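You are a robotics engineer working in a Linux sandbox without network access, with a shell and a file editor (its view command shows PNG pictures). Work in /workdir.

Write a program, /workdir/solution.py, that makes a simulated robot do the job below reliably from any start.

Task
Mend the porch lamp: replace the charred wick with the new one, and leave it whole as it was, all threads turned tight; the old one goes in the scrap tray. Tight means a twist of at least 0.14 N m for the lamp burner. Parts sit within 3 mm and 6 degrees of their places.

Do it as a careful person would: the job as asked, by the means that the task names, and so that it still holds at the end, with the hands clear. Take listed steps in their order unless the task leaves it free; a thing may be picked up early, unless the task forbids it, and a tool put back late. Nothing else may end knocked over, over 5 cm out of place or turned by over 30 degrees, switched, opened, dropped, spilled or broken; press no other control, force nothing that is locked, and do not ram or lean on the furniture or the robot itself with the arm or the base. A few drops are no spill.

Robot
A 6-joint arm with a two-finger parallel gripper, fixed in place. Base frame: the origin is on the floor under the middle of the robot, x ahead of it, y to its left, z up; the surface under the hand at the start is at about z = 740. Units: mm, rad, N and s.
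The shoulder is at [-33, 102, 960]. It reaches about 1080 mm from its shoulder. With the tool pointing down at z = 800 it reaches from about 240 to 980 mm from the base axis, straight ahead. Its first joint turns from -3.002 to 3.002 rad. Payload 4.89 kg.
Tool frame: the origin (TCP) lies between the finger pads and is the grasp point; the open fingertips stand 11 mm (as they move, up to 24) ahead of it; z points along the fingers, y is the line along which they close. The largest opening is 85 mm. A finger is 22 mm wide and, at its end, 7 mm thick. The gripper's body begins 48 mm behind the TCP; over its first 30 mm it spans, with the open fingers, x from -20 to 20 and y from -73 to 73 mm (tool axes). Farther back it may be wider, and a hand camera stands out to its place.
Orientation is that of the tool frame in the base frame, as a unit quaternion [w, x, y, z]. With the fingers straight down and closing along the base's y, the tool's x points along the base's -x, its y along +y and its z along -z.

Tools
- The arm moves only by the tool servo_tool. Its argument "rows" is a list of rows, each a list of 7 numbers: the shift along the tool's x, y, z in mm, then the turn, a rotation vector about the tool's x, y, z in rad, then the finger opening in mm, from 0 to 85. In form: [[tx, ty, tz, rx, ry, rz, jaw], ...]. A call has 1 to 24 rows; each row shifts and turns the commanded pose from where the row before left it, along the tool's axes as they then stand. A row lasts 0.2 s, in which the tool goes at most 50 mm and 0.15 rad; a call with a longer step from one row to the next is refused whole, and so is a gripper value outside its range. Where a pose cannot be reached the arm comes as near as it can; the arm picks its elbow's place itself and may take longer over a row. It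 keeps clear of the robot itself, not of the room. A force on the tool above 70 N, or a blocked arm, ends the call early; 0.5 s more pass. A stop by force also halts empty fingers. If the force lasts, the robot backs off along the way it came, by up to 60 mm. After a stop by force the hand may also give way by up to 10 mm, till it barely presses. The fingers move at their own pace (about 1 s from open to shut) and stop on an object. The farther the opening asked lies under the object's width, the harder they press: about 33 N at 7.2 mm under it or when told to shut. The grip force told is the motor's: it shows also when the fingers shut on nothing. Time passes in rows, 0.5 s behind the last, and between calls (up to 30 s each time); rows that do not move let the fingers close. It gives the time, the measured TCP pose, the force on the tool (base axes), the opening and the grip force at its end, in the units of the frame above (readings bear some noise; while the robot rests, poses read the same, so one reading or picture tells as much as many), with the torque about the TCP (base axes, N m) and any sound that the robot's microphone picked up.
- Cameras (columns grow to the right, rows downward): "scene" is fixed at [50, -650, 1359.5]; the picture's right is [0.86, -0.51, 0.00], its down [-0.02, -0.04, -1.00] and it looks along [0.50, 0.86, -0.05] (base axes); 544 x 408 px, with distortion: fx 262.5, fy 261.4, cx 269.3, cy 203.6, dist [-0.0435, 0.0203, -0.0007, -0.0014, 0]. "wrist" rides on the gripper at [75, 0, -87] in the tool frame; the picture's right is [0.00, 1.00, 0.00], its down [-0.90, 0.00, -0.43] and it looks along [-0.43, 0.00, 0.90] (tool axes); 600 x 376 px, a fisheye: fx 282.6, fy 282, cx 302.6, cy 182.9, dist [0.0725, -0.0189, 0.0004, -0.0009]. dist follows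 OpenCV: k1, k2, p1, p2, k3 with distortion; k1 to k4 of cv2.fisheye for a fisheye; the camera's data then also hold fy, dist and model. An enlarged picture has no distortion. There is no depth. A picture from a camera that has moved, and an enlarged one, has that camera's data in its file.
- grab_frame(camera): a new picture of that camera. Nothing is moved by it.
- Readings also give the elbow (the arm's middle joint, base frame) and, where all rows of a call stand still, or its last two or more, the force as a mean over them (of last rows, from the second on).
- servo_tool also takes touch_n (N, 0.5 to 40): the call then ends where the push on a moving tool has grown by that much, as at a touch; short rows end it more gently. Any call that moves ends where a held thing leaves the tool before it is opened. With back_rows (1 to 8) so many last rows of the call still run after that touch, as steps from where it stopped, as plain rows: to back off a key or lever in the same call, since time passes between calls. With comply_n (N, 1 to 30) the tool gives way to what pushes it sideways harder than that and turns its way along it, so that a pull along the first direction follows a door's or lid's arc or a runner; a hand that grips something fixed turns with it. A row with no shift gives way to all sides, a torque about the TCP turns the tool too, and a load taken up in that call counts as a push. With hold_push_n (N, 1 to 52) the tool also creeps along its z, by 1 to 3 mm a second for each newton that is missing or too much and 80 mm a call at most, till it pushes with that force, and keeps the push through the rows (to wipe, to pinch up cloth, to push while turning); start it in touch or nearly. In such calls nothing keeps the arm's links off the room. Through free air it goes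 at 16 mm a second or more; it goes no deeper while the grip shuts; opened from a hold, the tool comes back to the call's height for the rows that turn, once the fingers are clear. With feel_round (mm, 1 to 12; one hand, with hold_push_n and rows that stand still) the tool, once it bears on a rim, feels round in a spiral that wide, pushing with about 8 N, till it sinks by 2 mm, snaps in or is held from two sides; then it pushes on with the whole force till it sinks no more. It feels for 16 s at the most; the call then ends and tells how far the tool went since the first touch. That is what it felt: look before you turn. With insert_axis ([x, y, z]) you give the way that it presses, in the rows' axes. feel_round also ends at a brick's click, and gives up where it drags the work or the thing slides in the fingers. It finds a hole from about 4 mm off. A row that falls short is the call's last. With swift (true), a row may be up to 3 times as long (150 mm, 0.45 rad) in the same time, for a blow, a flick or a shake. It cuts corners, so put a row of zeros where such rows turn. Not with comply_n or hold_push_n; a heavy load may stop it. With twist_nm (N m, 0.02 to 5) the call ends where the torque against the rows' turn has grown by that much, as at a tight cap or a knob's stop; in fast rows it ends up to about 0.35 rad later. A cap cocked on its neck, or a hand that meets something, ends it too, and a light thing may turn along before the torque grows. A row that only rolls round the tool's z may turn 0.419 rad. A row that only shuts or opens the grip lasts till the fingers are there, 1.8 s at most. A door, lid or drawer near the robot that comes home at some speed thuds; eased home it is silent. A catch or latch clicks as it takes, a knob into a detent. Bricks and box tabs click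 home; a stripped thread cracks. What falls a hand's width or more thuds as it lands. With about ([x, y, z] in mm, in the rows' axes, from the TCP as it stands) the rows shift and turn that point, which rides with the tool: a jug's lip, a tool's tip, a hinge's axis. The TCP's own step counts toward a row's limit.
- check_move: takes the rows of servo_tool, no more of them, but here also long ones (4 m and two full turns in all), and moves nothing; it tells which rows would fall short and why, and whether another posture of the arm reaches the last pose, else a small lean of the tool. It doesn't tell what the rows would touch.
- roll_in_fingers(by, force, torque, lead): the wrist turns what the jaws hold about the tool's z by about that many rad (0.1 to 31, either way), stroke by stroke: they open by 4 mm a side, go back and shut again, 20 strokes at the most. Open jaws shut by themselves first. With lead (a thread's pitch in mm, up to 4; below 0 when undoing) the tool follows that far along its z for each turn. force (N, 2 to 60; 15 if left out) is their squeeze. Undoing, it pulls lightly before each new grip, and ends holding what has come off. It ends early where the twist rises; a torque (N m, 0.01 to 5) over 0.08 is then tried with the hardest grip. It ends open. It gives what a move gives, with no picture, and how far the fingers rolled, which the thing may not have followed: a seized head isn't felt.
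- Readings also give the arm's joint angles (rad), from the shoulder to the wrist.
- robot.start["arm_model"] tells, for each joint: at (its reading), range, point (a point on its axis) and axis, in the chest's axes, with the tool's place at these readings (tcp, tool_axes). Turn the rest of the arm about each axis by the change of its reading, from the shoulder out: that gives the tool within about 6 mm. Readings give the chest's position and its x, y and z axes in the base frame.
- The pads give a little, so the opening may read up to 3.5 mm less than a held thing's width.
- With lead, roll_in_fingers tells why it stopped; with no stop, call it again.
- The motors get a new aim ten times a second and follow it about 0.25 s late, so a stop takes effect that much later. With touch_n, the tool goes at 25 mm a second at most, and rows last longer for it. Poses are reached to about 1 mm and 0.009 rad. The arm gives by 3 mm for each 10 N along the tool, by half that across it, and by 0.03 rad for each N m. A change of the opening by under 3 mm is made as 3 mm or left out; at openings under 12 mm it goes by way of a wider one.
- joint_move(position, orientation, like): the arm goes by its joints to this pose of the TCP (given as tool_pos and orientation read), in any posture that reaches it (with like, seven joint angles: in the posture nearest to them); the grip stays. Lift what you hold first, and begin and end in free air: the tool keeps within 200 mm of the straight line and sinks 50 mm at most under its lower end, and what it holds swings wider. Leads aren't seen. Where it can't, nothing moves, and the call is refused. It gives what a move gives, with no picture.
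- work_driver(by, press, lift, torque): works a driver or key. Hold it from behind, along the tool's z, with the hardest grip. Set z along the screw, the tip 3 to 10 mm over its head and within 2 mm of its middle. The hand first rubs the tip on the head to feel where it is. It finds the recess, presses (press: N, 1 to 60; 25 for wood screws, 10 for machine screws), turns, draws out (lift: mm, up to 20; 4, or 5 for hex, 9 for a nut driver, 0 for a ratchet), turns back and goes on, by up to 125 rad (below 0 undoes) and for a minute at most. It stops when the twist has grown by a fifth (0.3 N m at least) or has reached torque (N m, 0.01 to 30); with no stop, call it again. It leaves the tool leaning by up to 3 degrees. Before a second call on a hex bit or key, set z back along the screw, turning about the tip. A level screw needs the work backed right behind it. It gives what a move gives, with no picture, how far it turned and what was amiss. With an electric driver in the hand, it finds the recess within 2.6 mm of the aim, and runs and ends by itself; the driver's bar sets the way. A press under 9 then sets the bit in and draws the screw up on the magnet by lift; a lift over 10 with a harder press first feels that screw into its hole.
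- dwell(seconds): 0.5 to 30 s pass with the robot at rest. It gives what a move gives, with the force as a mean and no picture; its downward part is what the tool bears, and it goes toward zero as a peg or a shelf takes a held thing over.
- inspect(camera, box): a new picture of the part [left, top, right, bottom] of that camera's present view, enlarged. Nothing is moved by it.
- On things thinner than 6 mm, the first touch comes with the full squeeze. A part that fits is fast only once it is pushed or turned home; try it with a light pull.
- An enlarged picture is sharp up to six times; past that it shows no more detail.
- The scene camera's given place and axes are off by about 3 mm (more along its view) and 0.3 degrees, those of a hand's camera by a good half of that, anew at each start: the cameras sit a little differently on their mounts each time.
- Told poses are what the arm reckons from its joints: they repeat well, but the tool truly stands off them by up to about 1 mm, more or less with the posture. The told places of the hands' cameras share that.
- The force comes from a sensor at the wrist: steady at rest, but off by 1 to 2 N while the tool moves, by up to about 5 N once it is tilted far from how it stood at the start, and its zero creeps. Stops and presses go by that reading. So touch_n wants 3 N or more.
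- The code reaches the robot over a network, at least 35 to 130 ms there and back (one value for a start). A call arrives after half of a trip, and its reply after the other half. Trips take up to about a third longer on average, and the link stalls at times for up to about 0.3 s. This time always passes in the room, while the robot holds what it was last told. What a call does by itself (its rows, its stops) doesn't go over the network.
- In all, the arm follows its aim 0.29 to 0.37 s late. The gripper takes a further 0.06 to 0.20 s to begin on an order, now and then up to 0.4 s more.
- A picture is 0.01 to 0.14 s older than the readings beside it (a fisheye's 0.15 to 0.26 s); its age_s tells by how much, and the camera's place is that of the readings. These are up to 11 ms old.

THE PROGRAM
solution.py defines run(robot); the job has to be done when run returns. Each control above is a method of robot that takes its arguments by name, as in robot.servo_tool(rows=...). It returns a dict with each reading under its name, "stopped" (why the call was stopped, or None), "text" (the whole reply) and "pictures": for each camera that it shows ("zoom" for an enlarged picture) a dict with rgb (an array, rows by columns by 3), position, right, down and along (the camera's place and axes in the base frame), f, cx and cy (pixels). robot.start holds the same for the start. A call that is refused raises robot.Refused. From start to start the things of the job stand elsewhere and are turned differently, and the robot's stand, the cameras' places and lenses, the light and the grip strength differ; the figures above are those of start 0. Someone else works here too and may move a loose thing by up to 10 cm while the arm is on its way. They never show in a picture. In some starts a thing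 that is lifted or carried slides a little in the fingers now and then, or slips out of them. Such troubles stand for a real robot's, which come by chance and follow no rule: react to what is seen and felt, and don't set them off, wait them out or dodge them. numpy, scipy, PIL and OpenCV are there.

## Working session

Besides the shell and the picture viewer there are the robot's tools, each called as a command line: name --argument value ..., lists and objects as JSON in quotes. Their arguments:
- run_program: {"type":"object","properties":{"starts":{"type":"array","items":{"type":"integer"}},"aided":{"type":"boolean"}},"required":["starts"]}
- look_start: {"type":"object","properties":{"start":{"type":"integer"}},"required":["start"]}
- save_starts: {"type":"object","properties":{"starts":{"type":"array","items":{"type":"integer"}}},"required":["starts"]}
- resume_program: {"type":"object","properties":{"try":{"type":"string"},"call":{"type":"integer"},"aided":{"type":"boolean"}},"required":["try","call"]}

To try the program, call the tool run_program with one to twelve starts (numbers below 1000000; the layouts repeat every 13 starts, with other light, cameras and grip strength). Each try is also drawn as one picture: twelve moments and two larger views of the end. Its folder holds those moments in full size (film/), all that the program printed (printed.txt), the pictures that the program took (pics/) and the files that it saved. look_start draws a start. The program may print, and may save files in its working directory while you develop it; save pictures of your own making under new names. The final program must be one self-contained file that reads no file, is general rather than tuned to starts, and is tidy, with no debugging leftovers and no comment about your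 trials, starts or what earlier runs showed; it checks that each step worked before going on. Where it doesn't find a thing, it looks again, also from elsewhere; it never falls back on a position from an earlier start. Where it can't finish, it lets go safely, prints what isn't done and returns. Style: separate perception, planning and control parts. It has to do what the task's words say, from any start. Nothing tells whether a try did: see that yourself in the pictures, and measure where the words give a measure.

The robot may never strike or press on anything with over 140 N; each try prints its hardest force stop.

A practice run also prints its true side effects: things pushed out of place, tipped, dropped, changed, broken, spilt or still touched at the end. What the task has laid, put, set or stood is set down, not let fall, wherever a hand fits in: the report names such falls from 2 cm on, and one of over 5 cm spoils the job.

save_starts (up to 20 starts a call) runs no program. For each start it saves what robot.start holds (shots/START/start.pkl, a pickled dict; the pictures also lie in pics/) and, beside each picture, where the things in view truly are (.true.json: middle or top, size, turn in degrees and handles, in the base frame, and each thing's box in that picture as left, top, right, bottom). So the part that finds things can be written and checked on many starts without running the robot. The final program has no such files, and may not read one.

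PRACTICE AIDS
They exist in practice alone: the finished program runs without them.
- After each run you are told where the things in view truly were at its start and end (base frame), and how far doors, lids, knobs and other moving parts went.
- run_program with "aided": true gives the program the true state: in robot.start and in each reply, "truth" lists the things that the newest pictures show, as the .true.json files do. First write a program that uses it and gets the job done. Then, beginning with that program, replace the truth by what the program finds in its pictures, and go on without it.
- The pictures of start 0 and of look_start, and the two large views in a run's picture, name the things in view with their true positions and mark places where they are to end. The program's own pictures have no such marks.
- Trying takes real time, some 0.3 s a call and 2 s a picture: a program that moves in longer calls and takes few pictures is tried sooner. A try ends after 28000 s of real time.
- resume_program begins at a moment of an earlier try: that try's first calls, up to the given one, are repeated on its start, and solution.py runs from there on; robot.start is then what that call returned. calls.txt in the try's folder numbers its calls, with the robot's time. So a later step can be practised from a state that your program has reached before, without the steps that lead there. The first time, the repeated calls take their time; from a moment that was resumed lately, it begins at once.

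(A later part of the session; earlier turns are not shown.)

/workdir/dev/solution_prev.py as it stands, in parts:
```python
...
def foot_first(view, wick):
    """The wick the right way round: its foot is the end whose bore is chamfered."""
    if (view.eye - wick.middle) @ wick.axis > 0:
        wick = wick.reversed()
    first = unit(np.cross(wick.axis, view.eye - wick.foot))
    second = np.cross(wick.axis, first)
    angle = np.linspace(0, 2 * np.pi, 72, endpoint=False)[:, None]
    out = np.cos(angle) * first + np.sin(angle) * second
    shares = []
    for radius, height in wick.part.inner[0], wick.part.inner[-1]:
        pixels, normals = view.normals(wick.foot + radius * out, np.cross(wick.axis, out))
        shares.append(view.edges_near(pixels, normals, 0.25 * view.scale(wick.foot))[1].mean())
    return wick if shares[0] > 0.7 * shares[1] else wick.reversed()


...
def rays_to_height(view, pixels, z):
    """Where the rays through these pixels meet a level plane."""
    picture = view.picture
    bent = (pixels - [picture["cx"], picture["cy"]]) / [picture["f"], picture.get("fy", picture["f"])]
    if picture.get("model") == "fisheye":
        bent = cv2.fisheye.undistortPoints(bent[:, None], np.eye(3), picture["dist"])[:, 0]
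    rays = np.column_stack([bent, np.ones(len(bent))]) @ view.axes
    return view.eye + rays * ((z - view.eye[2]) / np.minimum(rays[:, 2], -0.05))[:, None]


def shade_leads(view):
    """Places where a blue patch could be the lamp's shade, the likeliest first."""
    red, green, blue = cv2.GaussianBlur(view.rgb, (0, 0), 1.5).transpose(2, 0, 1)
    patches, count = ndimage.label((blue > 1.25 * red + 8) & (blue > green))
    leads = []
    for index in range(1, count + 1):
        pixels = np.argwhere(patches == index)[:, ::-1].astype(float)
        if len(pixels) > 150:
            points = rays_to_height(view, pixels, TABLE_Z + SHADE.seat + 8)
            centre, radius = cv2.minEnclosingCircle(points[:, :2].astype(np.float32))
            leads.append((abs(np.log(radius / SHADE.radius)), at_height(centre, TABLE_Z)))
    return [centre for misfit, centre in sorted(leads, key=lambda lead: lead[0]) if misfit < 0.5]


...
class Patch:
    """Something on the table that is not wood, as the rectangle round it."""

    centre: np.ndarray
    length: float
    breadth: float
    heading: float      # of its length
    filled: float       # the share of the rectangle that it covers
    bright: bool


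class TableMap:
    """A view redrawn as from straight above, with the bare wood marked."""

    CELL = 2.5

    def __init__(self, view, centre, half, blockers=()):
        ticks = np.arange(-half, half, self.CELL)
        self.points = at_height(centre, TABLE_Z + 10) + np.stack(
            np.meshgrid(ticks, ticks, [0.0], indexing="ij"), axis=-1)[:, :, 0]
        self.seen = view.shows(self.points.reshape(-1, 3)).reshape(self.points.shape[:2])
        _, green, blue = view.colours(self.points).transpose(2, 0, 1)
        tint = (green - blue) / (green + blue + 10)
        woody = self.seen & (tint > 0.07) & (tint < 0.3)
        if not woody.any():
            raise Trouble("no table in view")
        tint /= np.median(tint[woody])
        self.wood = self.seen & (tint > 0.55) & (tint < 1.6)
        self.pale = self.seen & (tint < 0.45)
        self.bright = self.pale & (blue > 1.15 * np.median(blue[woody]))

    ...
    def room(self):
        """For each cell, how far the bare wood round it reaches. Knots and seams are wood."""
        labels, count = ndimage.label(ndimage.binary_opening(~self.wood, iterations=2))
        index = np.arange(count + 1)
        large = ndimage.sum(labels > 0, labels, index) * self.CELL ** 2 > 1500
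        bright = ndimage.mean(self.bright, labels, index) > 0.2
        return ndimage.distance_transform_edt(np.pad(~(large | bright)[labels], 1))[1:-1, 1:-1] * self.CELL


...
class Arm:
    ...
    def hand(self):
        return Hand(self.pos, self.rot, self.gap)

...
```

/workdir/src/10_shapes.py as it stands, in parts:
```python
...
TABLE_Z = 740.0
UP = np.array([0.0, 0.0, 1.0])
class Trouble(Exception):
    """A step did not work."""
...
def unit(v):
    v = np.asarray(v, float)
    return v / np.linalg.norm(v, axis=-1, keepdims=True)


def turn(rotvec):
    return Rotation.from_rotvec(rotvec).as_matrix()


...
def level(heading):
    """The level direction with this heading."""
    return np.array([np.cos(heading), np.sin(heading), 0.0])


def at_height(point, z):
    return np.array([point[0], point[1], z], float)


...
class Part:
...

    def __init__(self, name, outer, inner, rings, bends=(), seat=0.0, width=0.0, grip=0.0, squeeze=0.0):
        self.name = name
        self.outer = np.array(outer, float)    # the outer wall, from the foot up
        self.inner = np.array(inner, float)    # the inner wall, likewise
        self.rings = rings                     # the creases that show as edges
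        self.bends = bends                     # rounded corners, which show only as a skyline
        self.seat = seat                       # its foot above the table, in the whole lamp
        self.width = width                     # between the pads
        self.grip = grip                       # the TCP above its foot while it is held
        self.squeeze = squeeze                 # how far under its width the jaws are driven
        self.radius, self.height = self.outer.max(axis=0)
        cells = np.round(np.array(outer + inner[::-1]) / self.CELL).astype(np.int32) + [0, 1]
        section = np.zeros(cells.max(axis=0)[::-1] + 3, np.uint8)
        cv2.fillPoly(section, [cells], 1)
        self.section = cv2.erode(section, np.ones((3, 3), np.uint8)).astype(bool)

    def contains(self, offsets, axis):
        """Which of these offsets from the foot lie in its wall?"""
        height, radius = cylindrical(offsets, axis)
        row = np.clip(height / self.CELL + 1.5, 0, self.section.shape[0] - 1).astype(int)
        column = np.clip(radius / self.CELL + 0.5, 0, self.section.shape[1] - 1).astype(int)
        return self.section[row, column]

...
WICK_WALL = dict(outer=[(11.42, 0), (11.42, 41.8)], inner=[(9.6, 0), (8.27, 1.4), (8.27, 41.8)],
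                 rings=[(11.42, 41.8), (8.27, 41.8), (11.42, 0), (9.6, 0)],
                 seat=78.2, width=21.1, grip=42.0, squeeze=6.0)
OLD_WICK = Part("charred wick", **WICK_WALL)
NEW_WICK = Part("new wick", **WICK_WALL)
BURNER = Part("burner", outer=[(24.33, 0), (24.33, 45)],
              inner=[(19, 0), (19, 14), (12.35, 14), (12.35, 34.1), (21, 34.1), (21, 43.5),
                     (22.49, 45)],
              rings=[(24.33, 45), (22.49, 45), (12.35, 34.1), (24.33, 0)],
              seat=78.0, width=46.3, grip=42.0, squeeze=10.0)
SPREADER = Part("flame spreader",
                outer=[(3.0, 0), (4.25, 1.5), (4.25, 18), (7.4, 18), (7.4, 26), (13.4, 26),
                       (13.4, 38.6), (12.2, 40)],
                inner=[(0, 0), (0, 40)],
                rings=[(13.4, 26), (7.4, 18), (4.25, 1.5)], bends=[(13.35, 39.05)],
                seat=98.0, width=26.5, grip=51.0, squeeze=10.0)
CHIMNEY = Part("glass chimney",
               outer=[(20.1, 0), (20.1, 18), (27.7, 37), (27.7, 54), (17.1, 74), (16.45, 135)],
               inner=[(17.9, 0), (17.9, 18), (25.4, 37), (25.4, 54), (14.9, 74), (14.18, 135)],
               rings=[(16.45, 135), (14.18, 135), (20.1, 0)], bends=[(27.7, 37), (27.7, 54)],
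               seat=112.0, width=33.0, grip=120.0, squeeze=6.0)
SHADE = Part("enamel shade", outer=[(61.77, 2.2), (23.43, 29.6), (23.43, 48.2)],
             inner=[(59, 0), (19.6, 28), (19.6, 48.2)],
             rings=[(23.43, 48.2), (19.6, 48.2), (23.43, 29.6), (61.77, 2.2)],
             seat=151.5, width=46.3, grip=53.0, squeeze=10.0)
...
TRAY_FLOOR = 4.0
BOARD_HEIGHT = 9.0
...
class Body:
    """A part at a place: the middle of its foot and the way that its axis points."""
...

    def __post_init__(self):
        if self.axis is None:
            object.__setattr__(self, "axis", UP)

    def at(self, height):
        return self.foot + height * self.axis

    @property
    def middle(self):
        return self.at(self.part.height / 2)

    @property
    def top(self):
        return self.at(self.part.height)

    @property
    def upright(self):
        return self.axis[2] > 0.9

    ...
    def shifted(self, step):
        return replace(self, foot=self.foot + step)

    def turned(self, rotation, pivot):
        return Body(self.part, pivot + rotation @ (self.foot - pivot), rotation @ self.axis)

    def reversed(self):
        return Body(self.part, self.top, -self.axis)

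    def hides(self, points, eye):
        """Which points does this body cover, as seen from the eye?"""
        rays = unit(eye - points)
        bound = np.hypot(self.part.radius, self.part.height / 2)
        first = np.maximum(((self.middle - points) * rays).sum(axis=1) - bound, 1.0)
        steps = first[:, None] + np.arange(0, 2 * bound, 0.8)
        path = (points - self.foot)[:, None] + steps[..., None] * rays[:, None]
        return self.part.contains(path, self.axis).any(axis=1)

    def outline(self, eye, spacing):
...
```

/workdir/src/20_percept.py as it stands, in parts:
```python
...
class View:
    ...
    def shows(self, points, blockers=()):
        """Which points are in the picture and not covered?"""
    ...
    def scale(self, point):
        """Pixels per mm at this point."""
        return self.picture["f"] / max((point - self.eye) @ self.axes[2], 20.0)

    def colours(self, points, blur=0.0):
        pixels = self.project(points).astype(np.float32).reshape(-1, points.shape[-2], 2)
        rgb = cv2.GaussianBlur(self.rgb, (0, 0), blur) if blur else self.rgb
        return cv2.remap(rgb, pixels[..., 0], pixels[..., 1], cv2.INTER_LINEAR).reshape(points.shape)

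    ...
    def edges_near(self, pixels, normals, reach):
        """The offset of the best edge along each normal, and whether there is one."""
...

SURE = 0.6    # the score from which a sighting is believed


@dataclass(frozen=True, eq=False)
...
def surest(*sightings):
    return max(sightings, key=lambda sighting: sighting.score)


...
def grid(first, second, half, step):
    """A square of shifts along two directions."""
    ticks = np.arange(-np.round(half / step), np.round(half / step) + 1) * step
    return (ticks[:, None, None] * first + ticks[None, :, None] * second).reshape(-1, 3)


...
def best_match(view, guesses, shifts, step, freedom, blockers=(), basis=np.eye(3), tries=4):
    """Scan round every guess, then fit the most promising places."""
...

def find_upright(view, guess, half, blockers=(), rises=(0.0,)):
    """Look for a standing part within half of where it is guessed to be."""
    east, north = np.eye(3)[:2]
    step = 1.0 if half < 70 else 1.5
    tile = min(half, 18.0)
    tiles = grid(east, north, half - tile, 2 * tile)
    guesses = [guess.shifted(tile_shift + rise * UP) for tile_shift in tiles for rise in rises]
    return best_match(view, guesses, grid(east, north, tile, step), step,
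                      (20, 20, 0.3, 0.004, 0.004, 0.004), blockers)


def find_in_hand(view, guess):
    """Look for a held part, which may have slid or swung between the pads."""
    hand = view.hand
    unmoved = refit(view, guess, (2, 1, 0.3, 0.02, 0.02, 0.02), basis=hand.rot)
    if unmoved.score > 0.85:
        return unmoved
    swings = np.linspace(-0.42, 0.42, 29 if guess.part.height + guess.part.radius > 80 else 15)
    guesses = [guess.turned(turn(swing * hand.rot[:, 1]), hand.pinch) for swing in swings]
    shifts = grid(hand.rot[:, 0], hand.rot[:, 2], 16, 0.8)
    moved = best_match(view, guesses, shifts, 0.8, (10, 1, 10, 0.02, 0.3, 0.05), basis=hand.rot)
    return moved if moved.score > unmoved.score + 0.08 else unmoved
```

```bash
cd /workdir && cp -r src dev/src_bak1 && python3 - <<'E'
import re
def sub(path, old, new, count=1):
    s = open(path).read(); assert old in s, (path, old); open(path, 'w').write(s.replace(old, new, count))
p = 'src/10_shapes.py'
sub(p, '''    def __init__(self, name, outer, inner, rings, bends=(), seat=0.0, width=0.0, grip=0.0, squeeze=0.0):
''', '''    def __init__(self, name, outer, inner, rings, bends=(), tilts=(),
                 seat=0.0, width=0.0, grip=0.0, squeeze=0.0):
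''')
sub(p, '''        self.seat = seat    ''', '''        self.tilts = np.radians(tilts)         # at which it can rest, other than upright
        self.seat = seat    ''')
sub(p, '''                 rings=[(11.42, 41.8), (8.27, 41.8), (11.42, 0), (9.6, 0)],
''', '''                 rings=[(11.42, 41.8), (8.27, 41.8), (11.42, 0), (9.6, 0)], tilts=(90, 180),
''')
sub(p, '''              rings=[(24.33, 45), (22.49, 45), (12.35, 34.1), (24.33, 0)],
''', '''              rings=[(24.33, 45), (22.49, 45), (12.35, 34.1), (24.33, 0)], tilts=(90, 180),
''')
sub(p, '''bends=[(13.35, 39.05)],
''', '''bends=[(13.35, 39.05)],
                tilts=(69.5, 90, 180),
''')
sub(p, '''bends=[(27.7, 37), (27.7, 54)],
''', '''bends=[(27.7, 37), (27.7, 54)],
               tilts=(97.9,),
''')
sub(p, '''    def __post_init__(self):
        if self.axis is None:
            object.__setattr__(self, "axis", UP)
''', '''    def __post_init__(self):
        if self.axis is None:
            object.__setattr__(self, "axis", UP)

    @staticmethod
    def resting(part, point, tilt=0.0, heading=0.0):
        """The part at rest with its middle over a point, on a surface as high as that point."""
        body = Body(part, point, np.cos(tilt) * UP + np.sin(tilt) * level(heading))
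        return body.shifted(point - at_height(body.middle, body.lowest))
''')
sub(p, '''        first = np.maximum(((self.middle - points) * rays).sum(axis=1) - bound, 1.0)
        steps = first[:, None] + np.arange(0, 2 * bound, 0.8)
        path = (points - self.foot)[:, None] + steps[..., None] * rays[:, None]
        return self.part.contains(path, self.axis).any(axis=1)
''', '''        along = ((self.middle - points) * rays).sum(axis=1)
        hidden = np.linalg.norm(points + along[:, None] * rays - self.middle, axis=1) < bound
        steps = np.maximum(along[hidden, None] - bound, 1.0) + np.arange(0, 2 * bound, 0.8)
        path = (points[hidden] - self.foot)[:, None] + steps[..., None] * rays[hidden, None]
        hidden[hidden] = self.part.contains(path, self.axis).any(axis=1)
        return hidden
''')
sub(p, '''    @property
    def lowest(self):
        return self.pos[2] + self.rot[2] @ [0, 0, self.tip] - abs(self.rot[2]) @ [11, self.gap / 2 + 7, 0]
''', '''    def bite(self, body):
        """How far the axis of a held body reaches in between the pads."""
        spine = (np.linspace(body.foot, body.top, 100) - self.pos) @ self.rot
        return (self.tip - spine[abs(spine[:, 0]) < 11, 2]).max(initial=0.0)

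    @property
    def lowest(self):
        return self.pos[2] + self.rot[2, 2] * self.tip - abs(self.rot[2, :2]) @ [11, self.gap / 2 + 7]
''')

p = 'src/20_percept.py'
sub(p, '''SURE = 0.6    # the score from which a sighting is believed
''', '''SURE = 0.6      # the score from which a sighting is believed
LIKELY = 0.5    # and that from which it is worth a closer look
''')
sub(p, '''def find_upright(view, guess, half, blockers=(), rises=(0.0,)):
    """Look for a standing part within half of where it is guessed to be."""
''', '''def find_upright(view, guess, half, blockers=(), rises=(0.0,), give=0.3):
    """Look for a standing part within half of where it is guessed to be.

    It may stand higher by any of the rises, and give is how well those are known.
    """
''')
sub(p, "(20, 20, 0.3, 0.004, 0.004, 0.004), blockers)", "(20, 20, give, 0.004, 0.004, 0.004), blockers)")
sub(p, '''    guesses = [guess.turned(turn(swing * hand.rot[:, 1]), hand.pinch) for swing in swings]
    shifts = grid(hand.rot[:, 0], hand.rot[:, 2], 16, 0.8)
''', '''    slides = np.arange(8, hand.bite(guess) + 8, 24)
    guesses = [guess.shifted(-slide * UP).turned(turn(swing * hand.rot[:, 1]), hand.pinch)
               for swing in swings for slide in slides]
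    shifts = grid(hand.rot[:, 0], hand.rot[:, 2], 14, 0.8)
''')
E
cat > src/25_survey.py <<'E'


def find_fallen(view, part, near, half, blockers=()):
    """Look for a part that lies on its side or stands on its head, within half of a point."""
    step = max(1.0, part.height / 60)
    point = at_height(near, TABLE_Z)
    guesses = [Body.resting(part, point, tilt, heading) for tilt in part.tilts
               for heading in (np.arange(40) * np.pi / 20 if tilt < 3 else [0.0])]
    return best_match(view, guesses, grid(*np.eye(3)[:2], half, step), step,
                      (20, 20, 1, 0.01, 0.01, 0.5), blockers, tries=6)


def foot_first(view, wick):
    """The wick the right way round: its foot is the end whose bore is chamfered."""
    if (view.eye - wick.middle) @ wick.axis > 0:
        wick = wick.reversed()
    first = unit(np.cross(wick.axis, view.eye - wick.foot))
    second = np.cross(wick.axis, first)
    angle = np.linspace(0, 2 * np.pi, 72, endpoint=False)[:, None]
    out = np.cos(angle) * first + np.sin(angle) * second
    shares = []
    for radius, height in wick.part.inner[0], wick.part.inner[-1]:
        pixels, normals = view.normals(wick.foot + radius * out, np.cross(wick.axis, out))
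        shares.append(view.edges_near(pixels, normals, 0.25 * view.scale(wick.foot))[1].mean())
    return wick if shares[0] > 0.7 * shares[1] else wick.reversed()


def find_loose(view, part, near, half, blockers=()):
    """Look for a part off the lamp: on the table, in the tray or on the board, any way up."""
    best = find_upright(view, Body(part, at_height(near, TABLE_Z)), half, blockers,
                        (0.0, TRAY_FLOOR, BOARD_HEIGHT))
    if best.score < 0.8 and len(part.tilts):
        best = surest(best, find_fallen(view, part, near, min(half, 36), blockers))
    return replace(best, body=foot_first(view, best.body)) if part is NEW_WICK else best


def find_shade(view, foot, half):
    """Look for the shade on the whole lamp, without trusting the camera's place."""
    shade, chimney = (Body(part, at_height(foot, TABLE_Z + part.seat)) for part in (SHADE, CHIMNEY))
    return find_upright(view, shade, half, [chimney], rises=(-5.0, 0.0, 5.0), give=10.0)


def find_mount_error(views, tops, height):
    """The camera's shift on its mount, from views all round one point of a known height."""
    slopes = np.vstack([np.column_stack([np.eye(3)[:, :2], -view.axes.T]) for view in views])
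    values = np.hstack([top - view.mount_error @ view.axes - height * UP
                        for view, top in zip(views, tops)])
    solution = np.linalg.lstsq(slopes, values, rcond=None)[0]
    if abs(slopes @ solution - values).max() > 2.5:
        raise Trouble("the views of the lamp do not agree")
    return solution[2:]


def rays_to_height(view, pixels, z):
    """Where the rays through these pixels meet a level plane."""
    picture = view.picture
    focal = [picture["f"], picture.get("fy", picture["f"])]
    bent = (pixels - [picture["cx"], picture["cy"]]) / focal
    if picture.get("model") == "fisheye":
        bent = cv2.fisheye.undistortPoints(bent[:, None], np.eye(3), picture["dist"])[:, 0]
    rays = np.column_stack([bent, np.ones(len(bent))]) @ view.axes
    return view.eye + rays * ((z - view.eye[2]) / np.minimum(rays[:, 2], -0.05))[:, None]


def shade_leads(view):
    """Places where a blue patch could be the lamp's shade, the likeliest first."""
    red, green, blue = cv2.GaussianBlur(view.rgb, (0, 0), 1.5).transpose(2, 0, 1)
    patches, count = ndimage.label((blue > 1.25 * red + 8) & (blue > green))
    leads = []
    for index in range(1, count + 1):
        pixels = np.argwhere(patches == index)[:, ::-1].astype(float)
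        if len(pixels) > 150:
            points = rays_to_height(view, pixels, TABLE_Z + SHADE.seat + 8)
            centre, radius = cv2.minEnclosingCircle(points[:, :2].astype(np.float32))
            leads.append((abs(np.log(radius / SHADE.radius)), at_height(centre, TABLE_Z)))
    return [centre for misfit, centre in sorted(leads, key=lambda lead: lead[0]) if misfit < 0.5]


@dataclass(frozen=True, eq=False)
class Patch:
    """Something on the table that is not wood, as the rectangle round it."""

    centre: np.ndarray
    length: float
    breadth: float
    heading: float      # of its length
    filled: float       # the share of the rectangle that it covers


class TableMap:
    """A view redrawn as from straight above, with the bare wood marked."""

    CELL = 2.5

    def __init__(self, view, centre, half, blockers=()):
        ticks = np.arange(-half, half, self.CELL)
        self.points = at_height(centre, TABLE_Z + 10) + np.stack(
            np.meshgrid(ticks, ticks, [0.0], indexing="ij"), axis=-1)[:, :, 0]
        seen = view.shows(self.points.reshape(-1, 3), blockers).reshape(self.points.shape[:2])
        self.seen = ndimage.binary_erosion(seen, iterations=2)
        _, green, blue = view.colours(self.points).transpose(2, 0, 1)
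        tint = (green - blue) / (green + blue + 10)
        woody = self.seen & (tint > 0.07) & (tint < 0.3)
        if not woody.any():
            raise Trouble("no table in view")
        tint /= np.median(tint[woody])
        self.wood = self.seen & (tint > 0.55) & (tint < 1.6)
        self.pale = self.seen & (tint < 0.45)
        self.brassy = self.seen & (tint > 1.7)
        self.bright = self.pale & (blue > 1.15 * np.median(blue[woody]))

    def patches(self, mask):
        """The patches of this mask that lie on the wood."""
        labels, count = ndimage.label(ndimage.binary_fill_holes(
            ndimage.binary_opening(mask, iterations=2)))
        found = []
        for index in range(1, count + 1):
            patch = labels == index
            around = ndimage.binary_dilation(patch, iterations=6) & ~patch & self.seen
            if around.any() and self.wood[around].mean() > 0.45:
                centre, sides, angle = cv2.minAreaRect(self.points[patch][:, :2].astype(np.float32))
                sides = np.array(sides) + self.CELL
                found.append(Patch(at_height(centre, TABLE_Z), sides.max(), sides.min(),
                                   np.radians(angle) + sides.argmax() * np.pi / 2,
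                                   patch.sum() * self.CELL ** 2 / sides.prod()))
        return found

    def room(self):
        """For each cell, how far the bare wood round it reaches. Knots and seams are wood."""
        labels, count = ndimage.label(ndimage.binary_opening(~self.wood, iterations=2))
        index = np.arange(count + 1)
        large = ndimage.sum(labels > 0, labels, index) * self.CELL ** 2 > 1500
        bright = ndimage.mean(self.bright, labels, index) > 0.2
        bare = np.pad(~(large | bright)[labels], 1)
        return ndimage.distance_transform_edt(bare)[1:-1, 1:-1] * self.CELL

    def part_leads(self, part):
        """Places where something of this part's colour and size stands or lies."""
        size = np.hypot(2 * part.radius, part.height)
        mask = self.brassy if part in (BURNER, SPREADER) else self.pale
        return [patch.centre for patch in self.patches(mask)
                if 0.3 * part.width < patch.breadth and 0.25 * size < patch.length < 2 * size]

    def tray_leads(self):
        return [patch for patch in sorted(self.patches(self.pale), key=lambda patch: -patch.filled)
                if 80 < patch.breadth < 150 and 110 < patch.length < 190 and patch.filled > 0.7]
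E
```

```text
(no output)
```

```bash
cd /workdir && wc -l src/*.py && grep -n "def resting\|def bite\|tilts" src/10_shapes.py && grep -n "LIKELY\|slides" src/20_percept.py && head -12 src/25_survey.py
```

```text
  308 src/10_shapes.py
  226 src/20_percept.py
  146 src/25_survey.py
  178 src/30_plan.py
  161 src/40_control.py
  372 src/50_job.py
 1391 total
78:    def __init__(self, name, outer, inner, rings, bends=(), tilts=(),
85:        self.tilts = np.radians(tilts)         # at which it can rest, other than upright
115:                 rings=[(11.42, 41.8), (8.27, 41.8), (11.42, 0), (9.6, 0)], tilts=(90, 180),
122:              rings=[(24.33, 45), (22.49, 45), (12.35, 34.1), (24.33, 0)], tilts=(90, 180),
129:                tilts=(69.5, 90, 180),
135:               tilts=(97.9,),
161:    def resting(part, point, tilt=0.0, heading=0.0):
278:    def bite(self, body):
98:LIKELY = 0.5    # and that from which it is worth a closer look
220:    slides = np.arange(8, hand.bite(guess) + 8, 24)
222:               for swing in swings for slide in slides]


def find_fallen(view, part, near, half, blockers=()):
    """Look for a part that lies on its side or stands on its head, within half of a point."""
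    step = max(1.0, part.height / 60)
    point = at_height(near, TABLE_Z)
    guesses = [Body.resting(part, point, tilt, heading) for tilt in part.tilts
               for heading in (np.arange(40) * np.pi / 20 if tilt < 3 else [0.0])]
    return best_match(view, guesses, grid(*np.eye(3)[:2], half, step), step,
                      (20, 20, 1, 0.01, 0.01, 0.5), blockers, tries=6)
```

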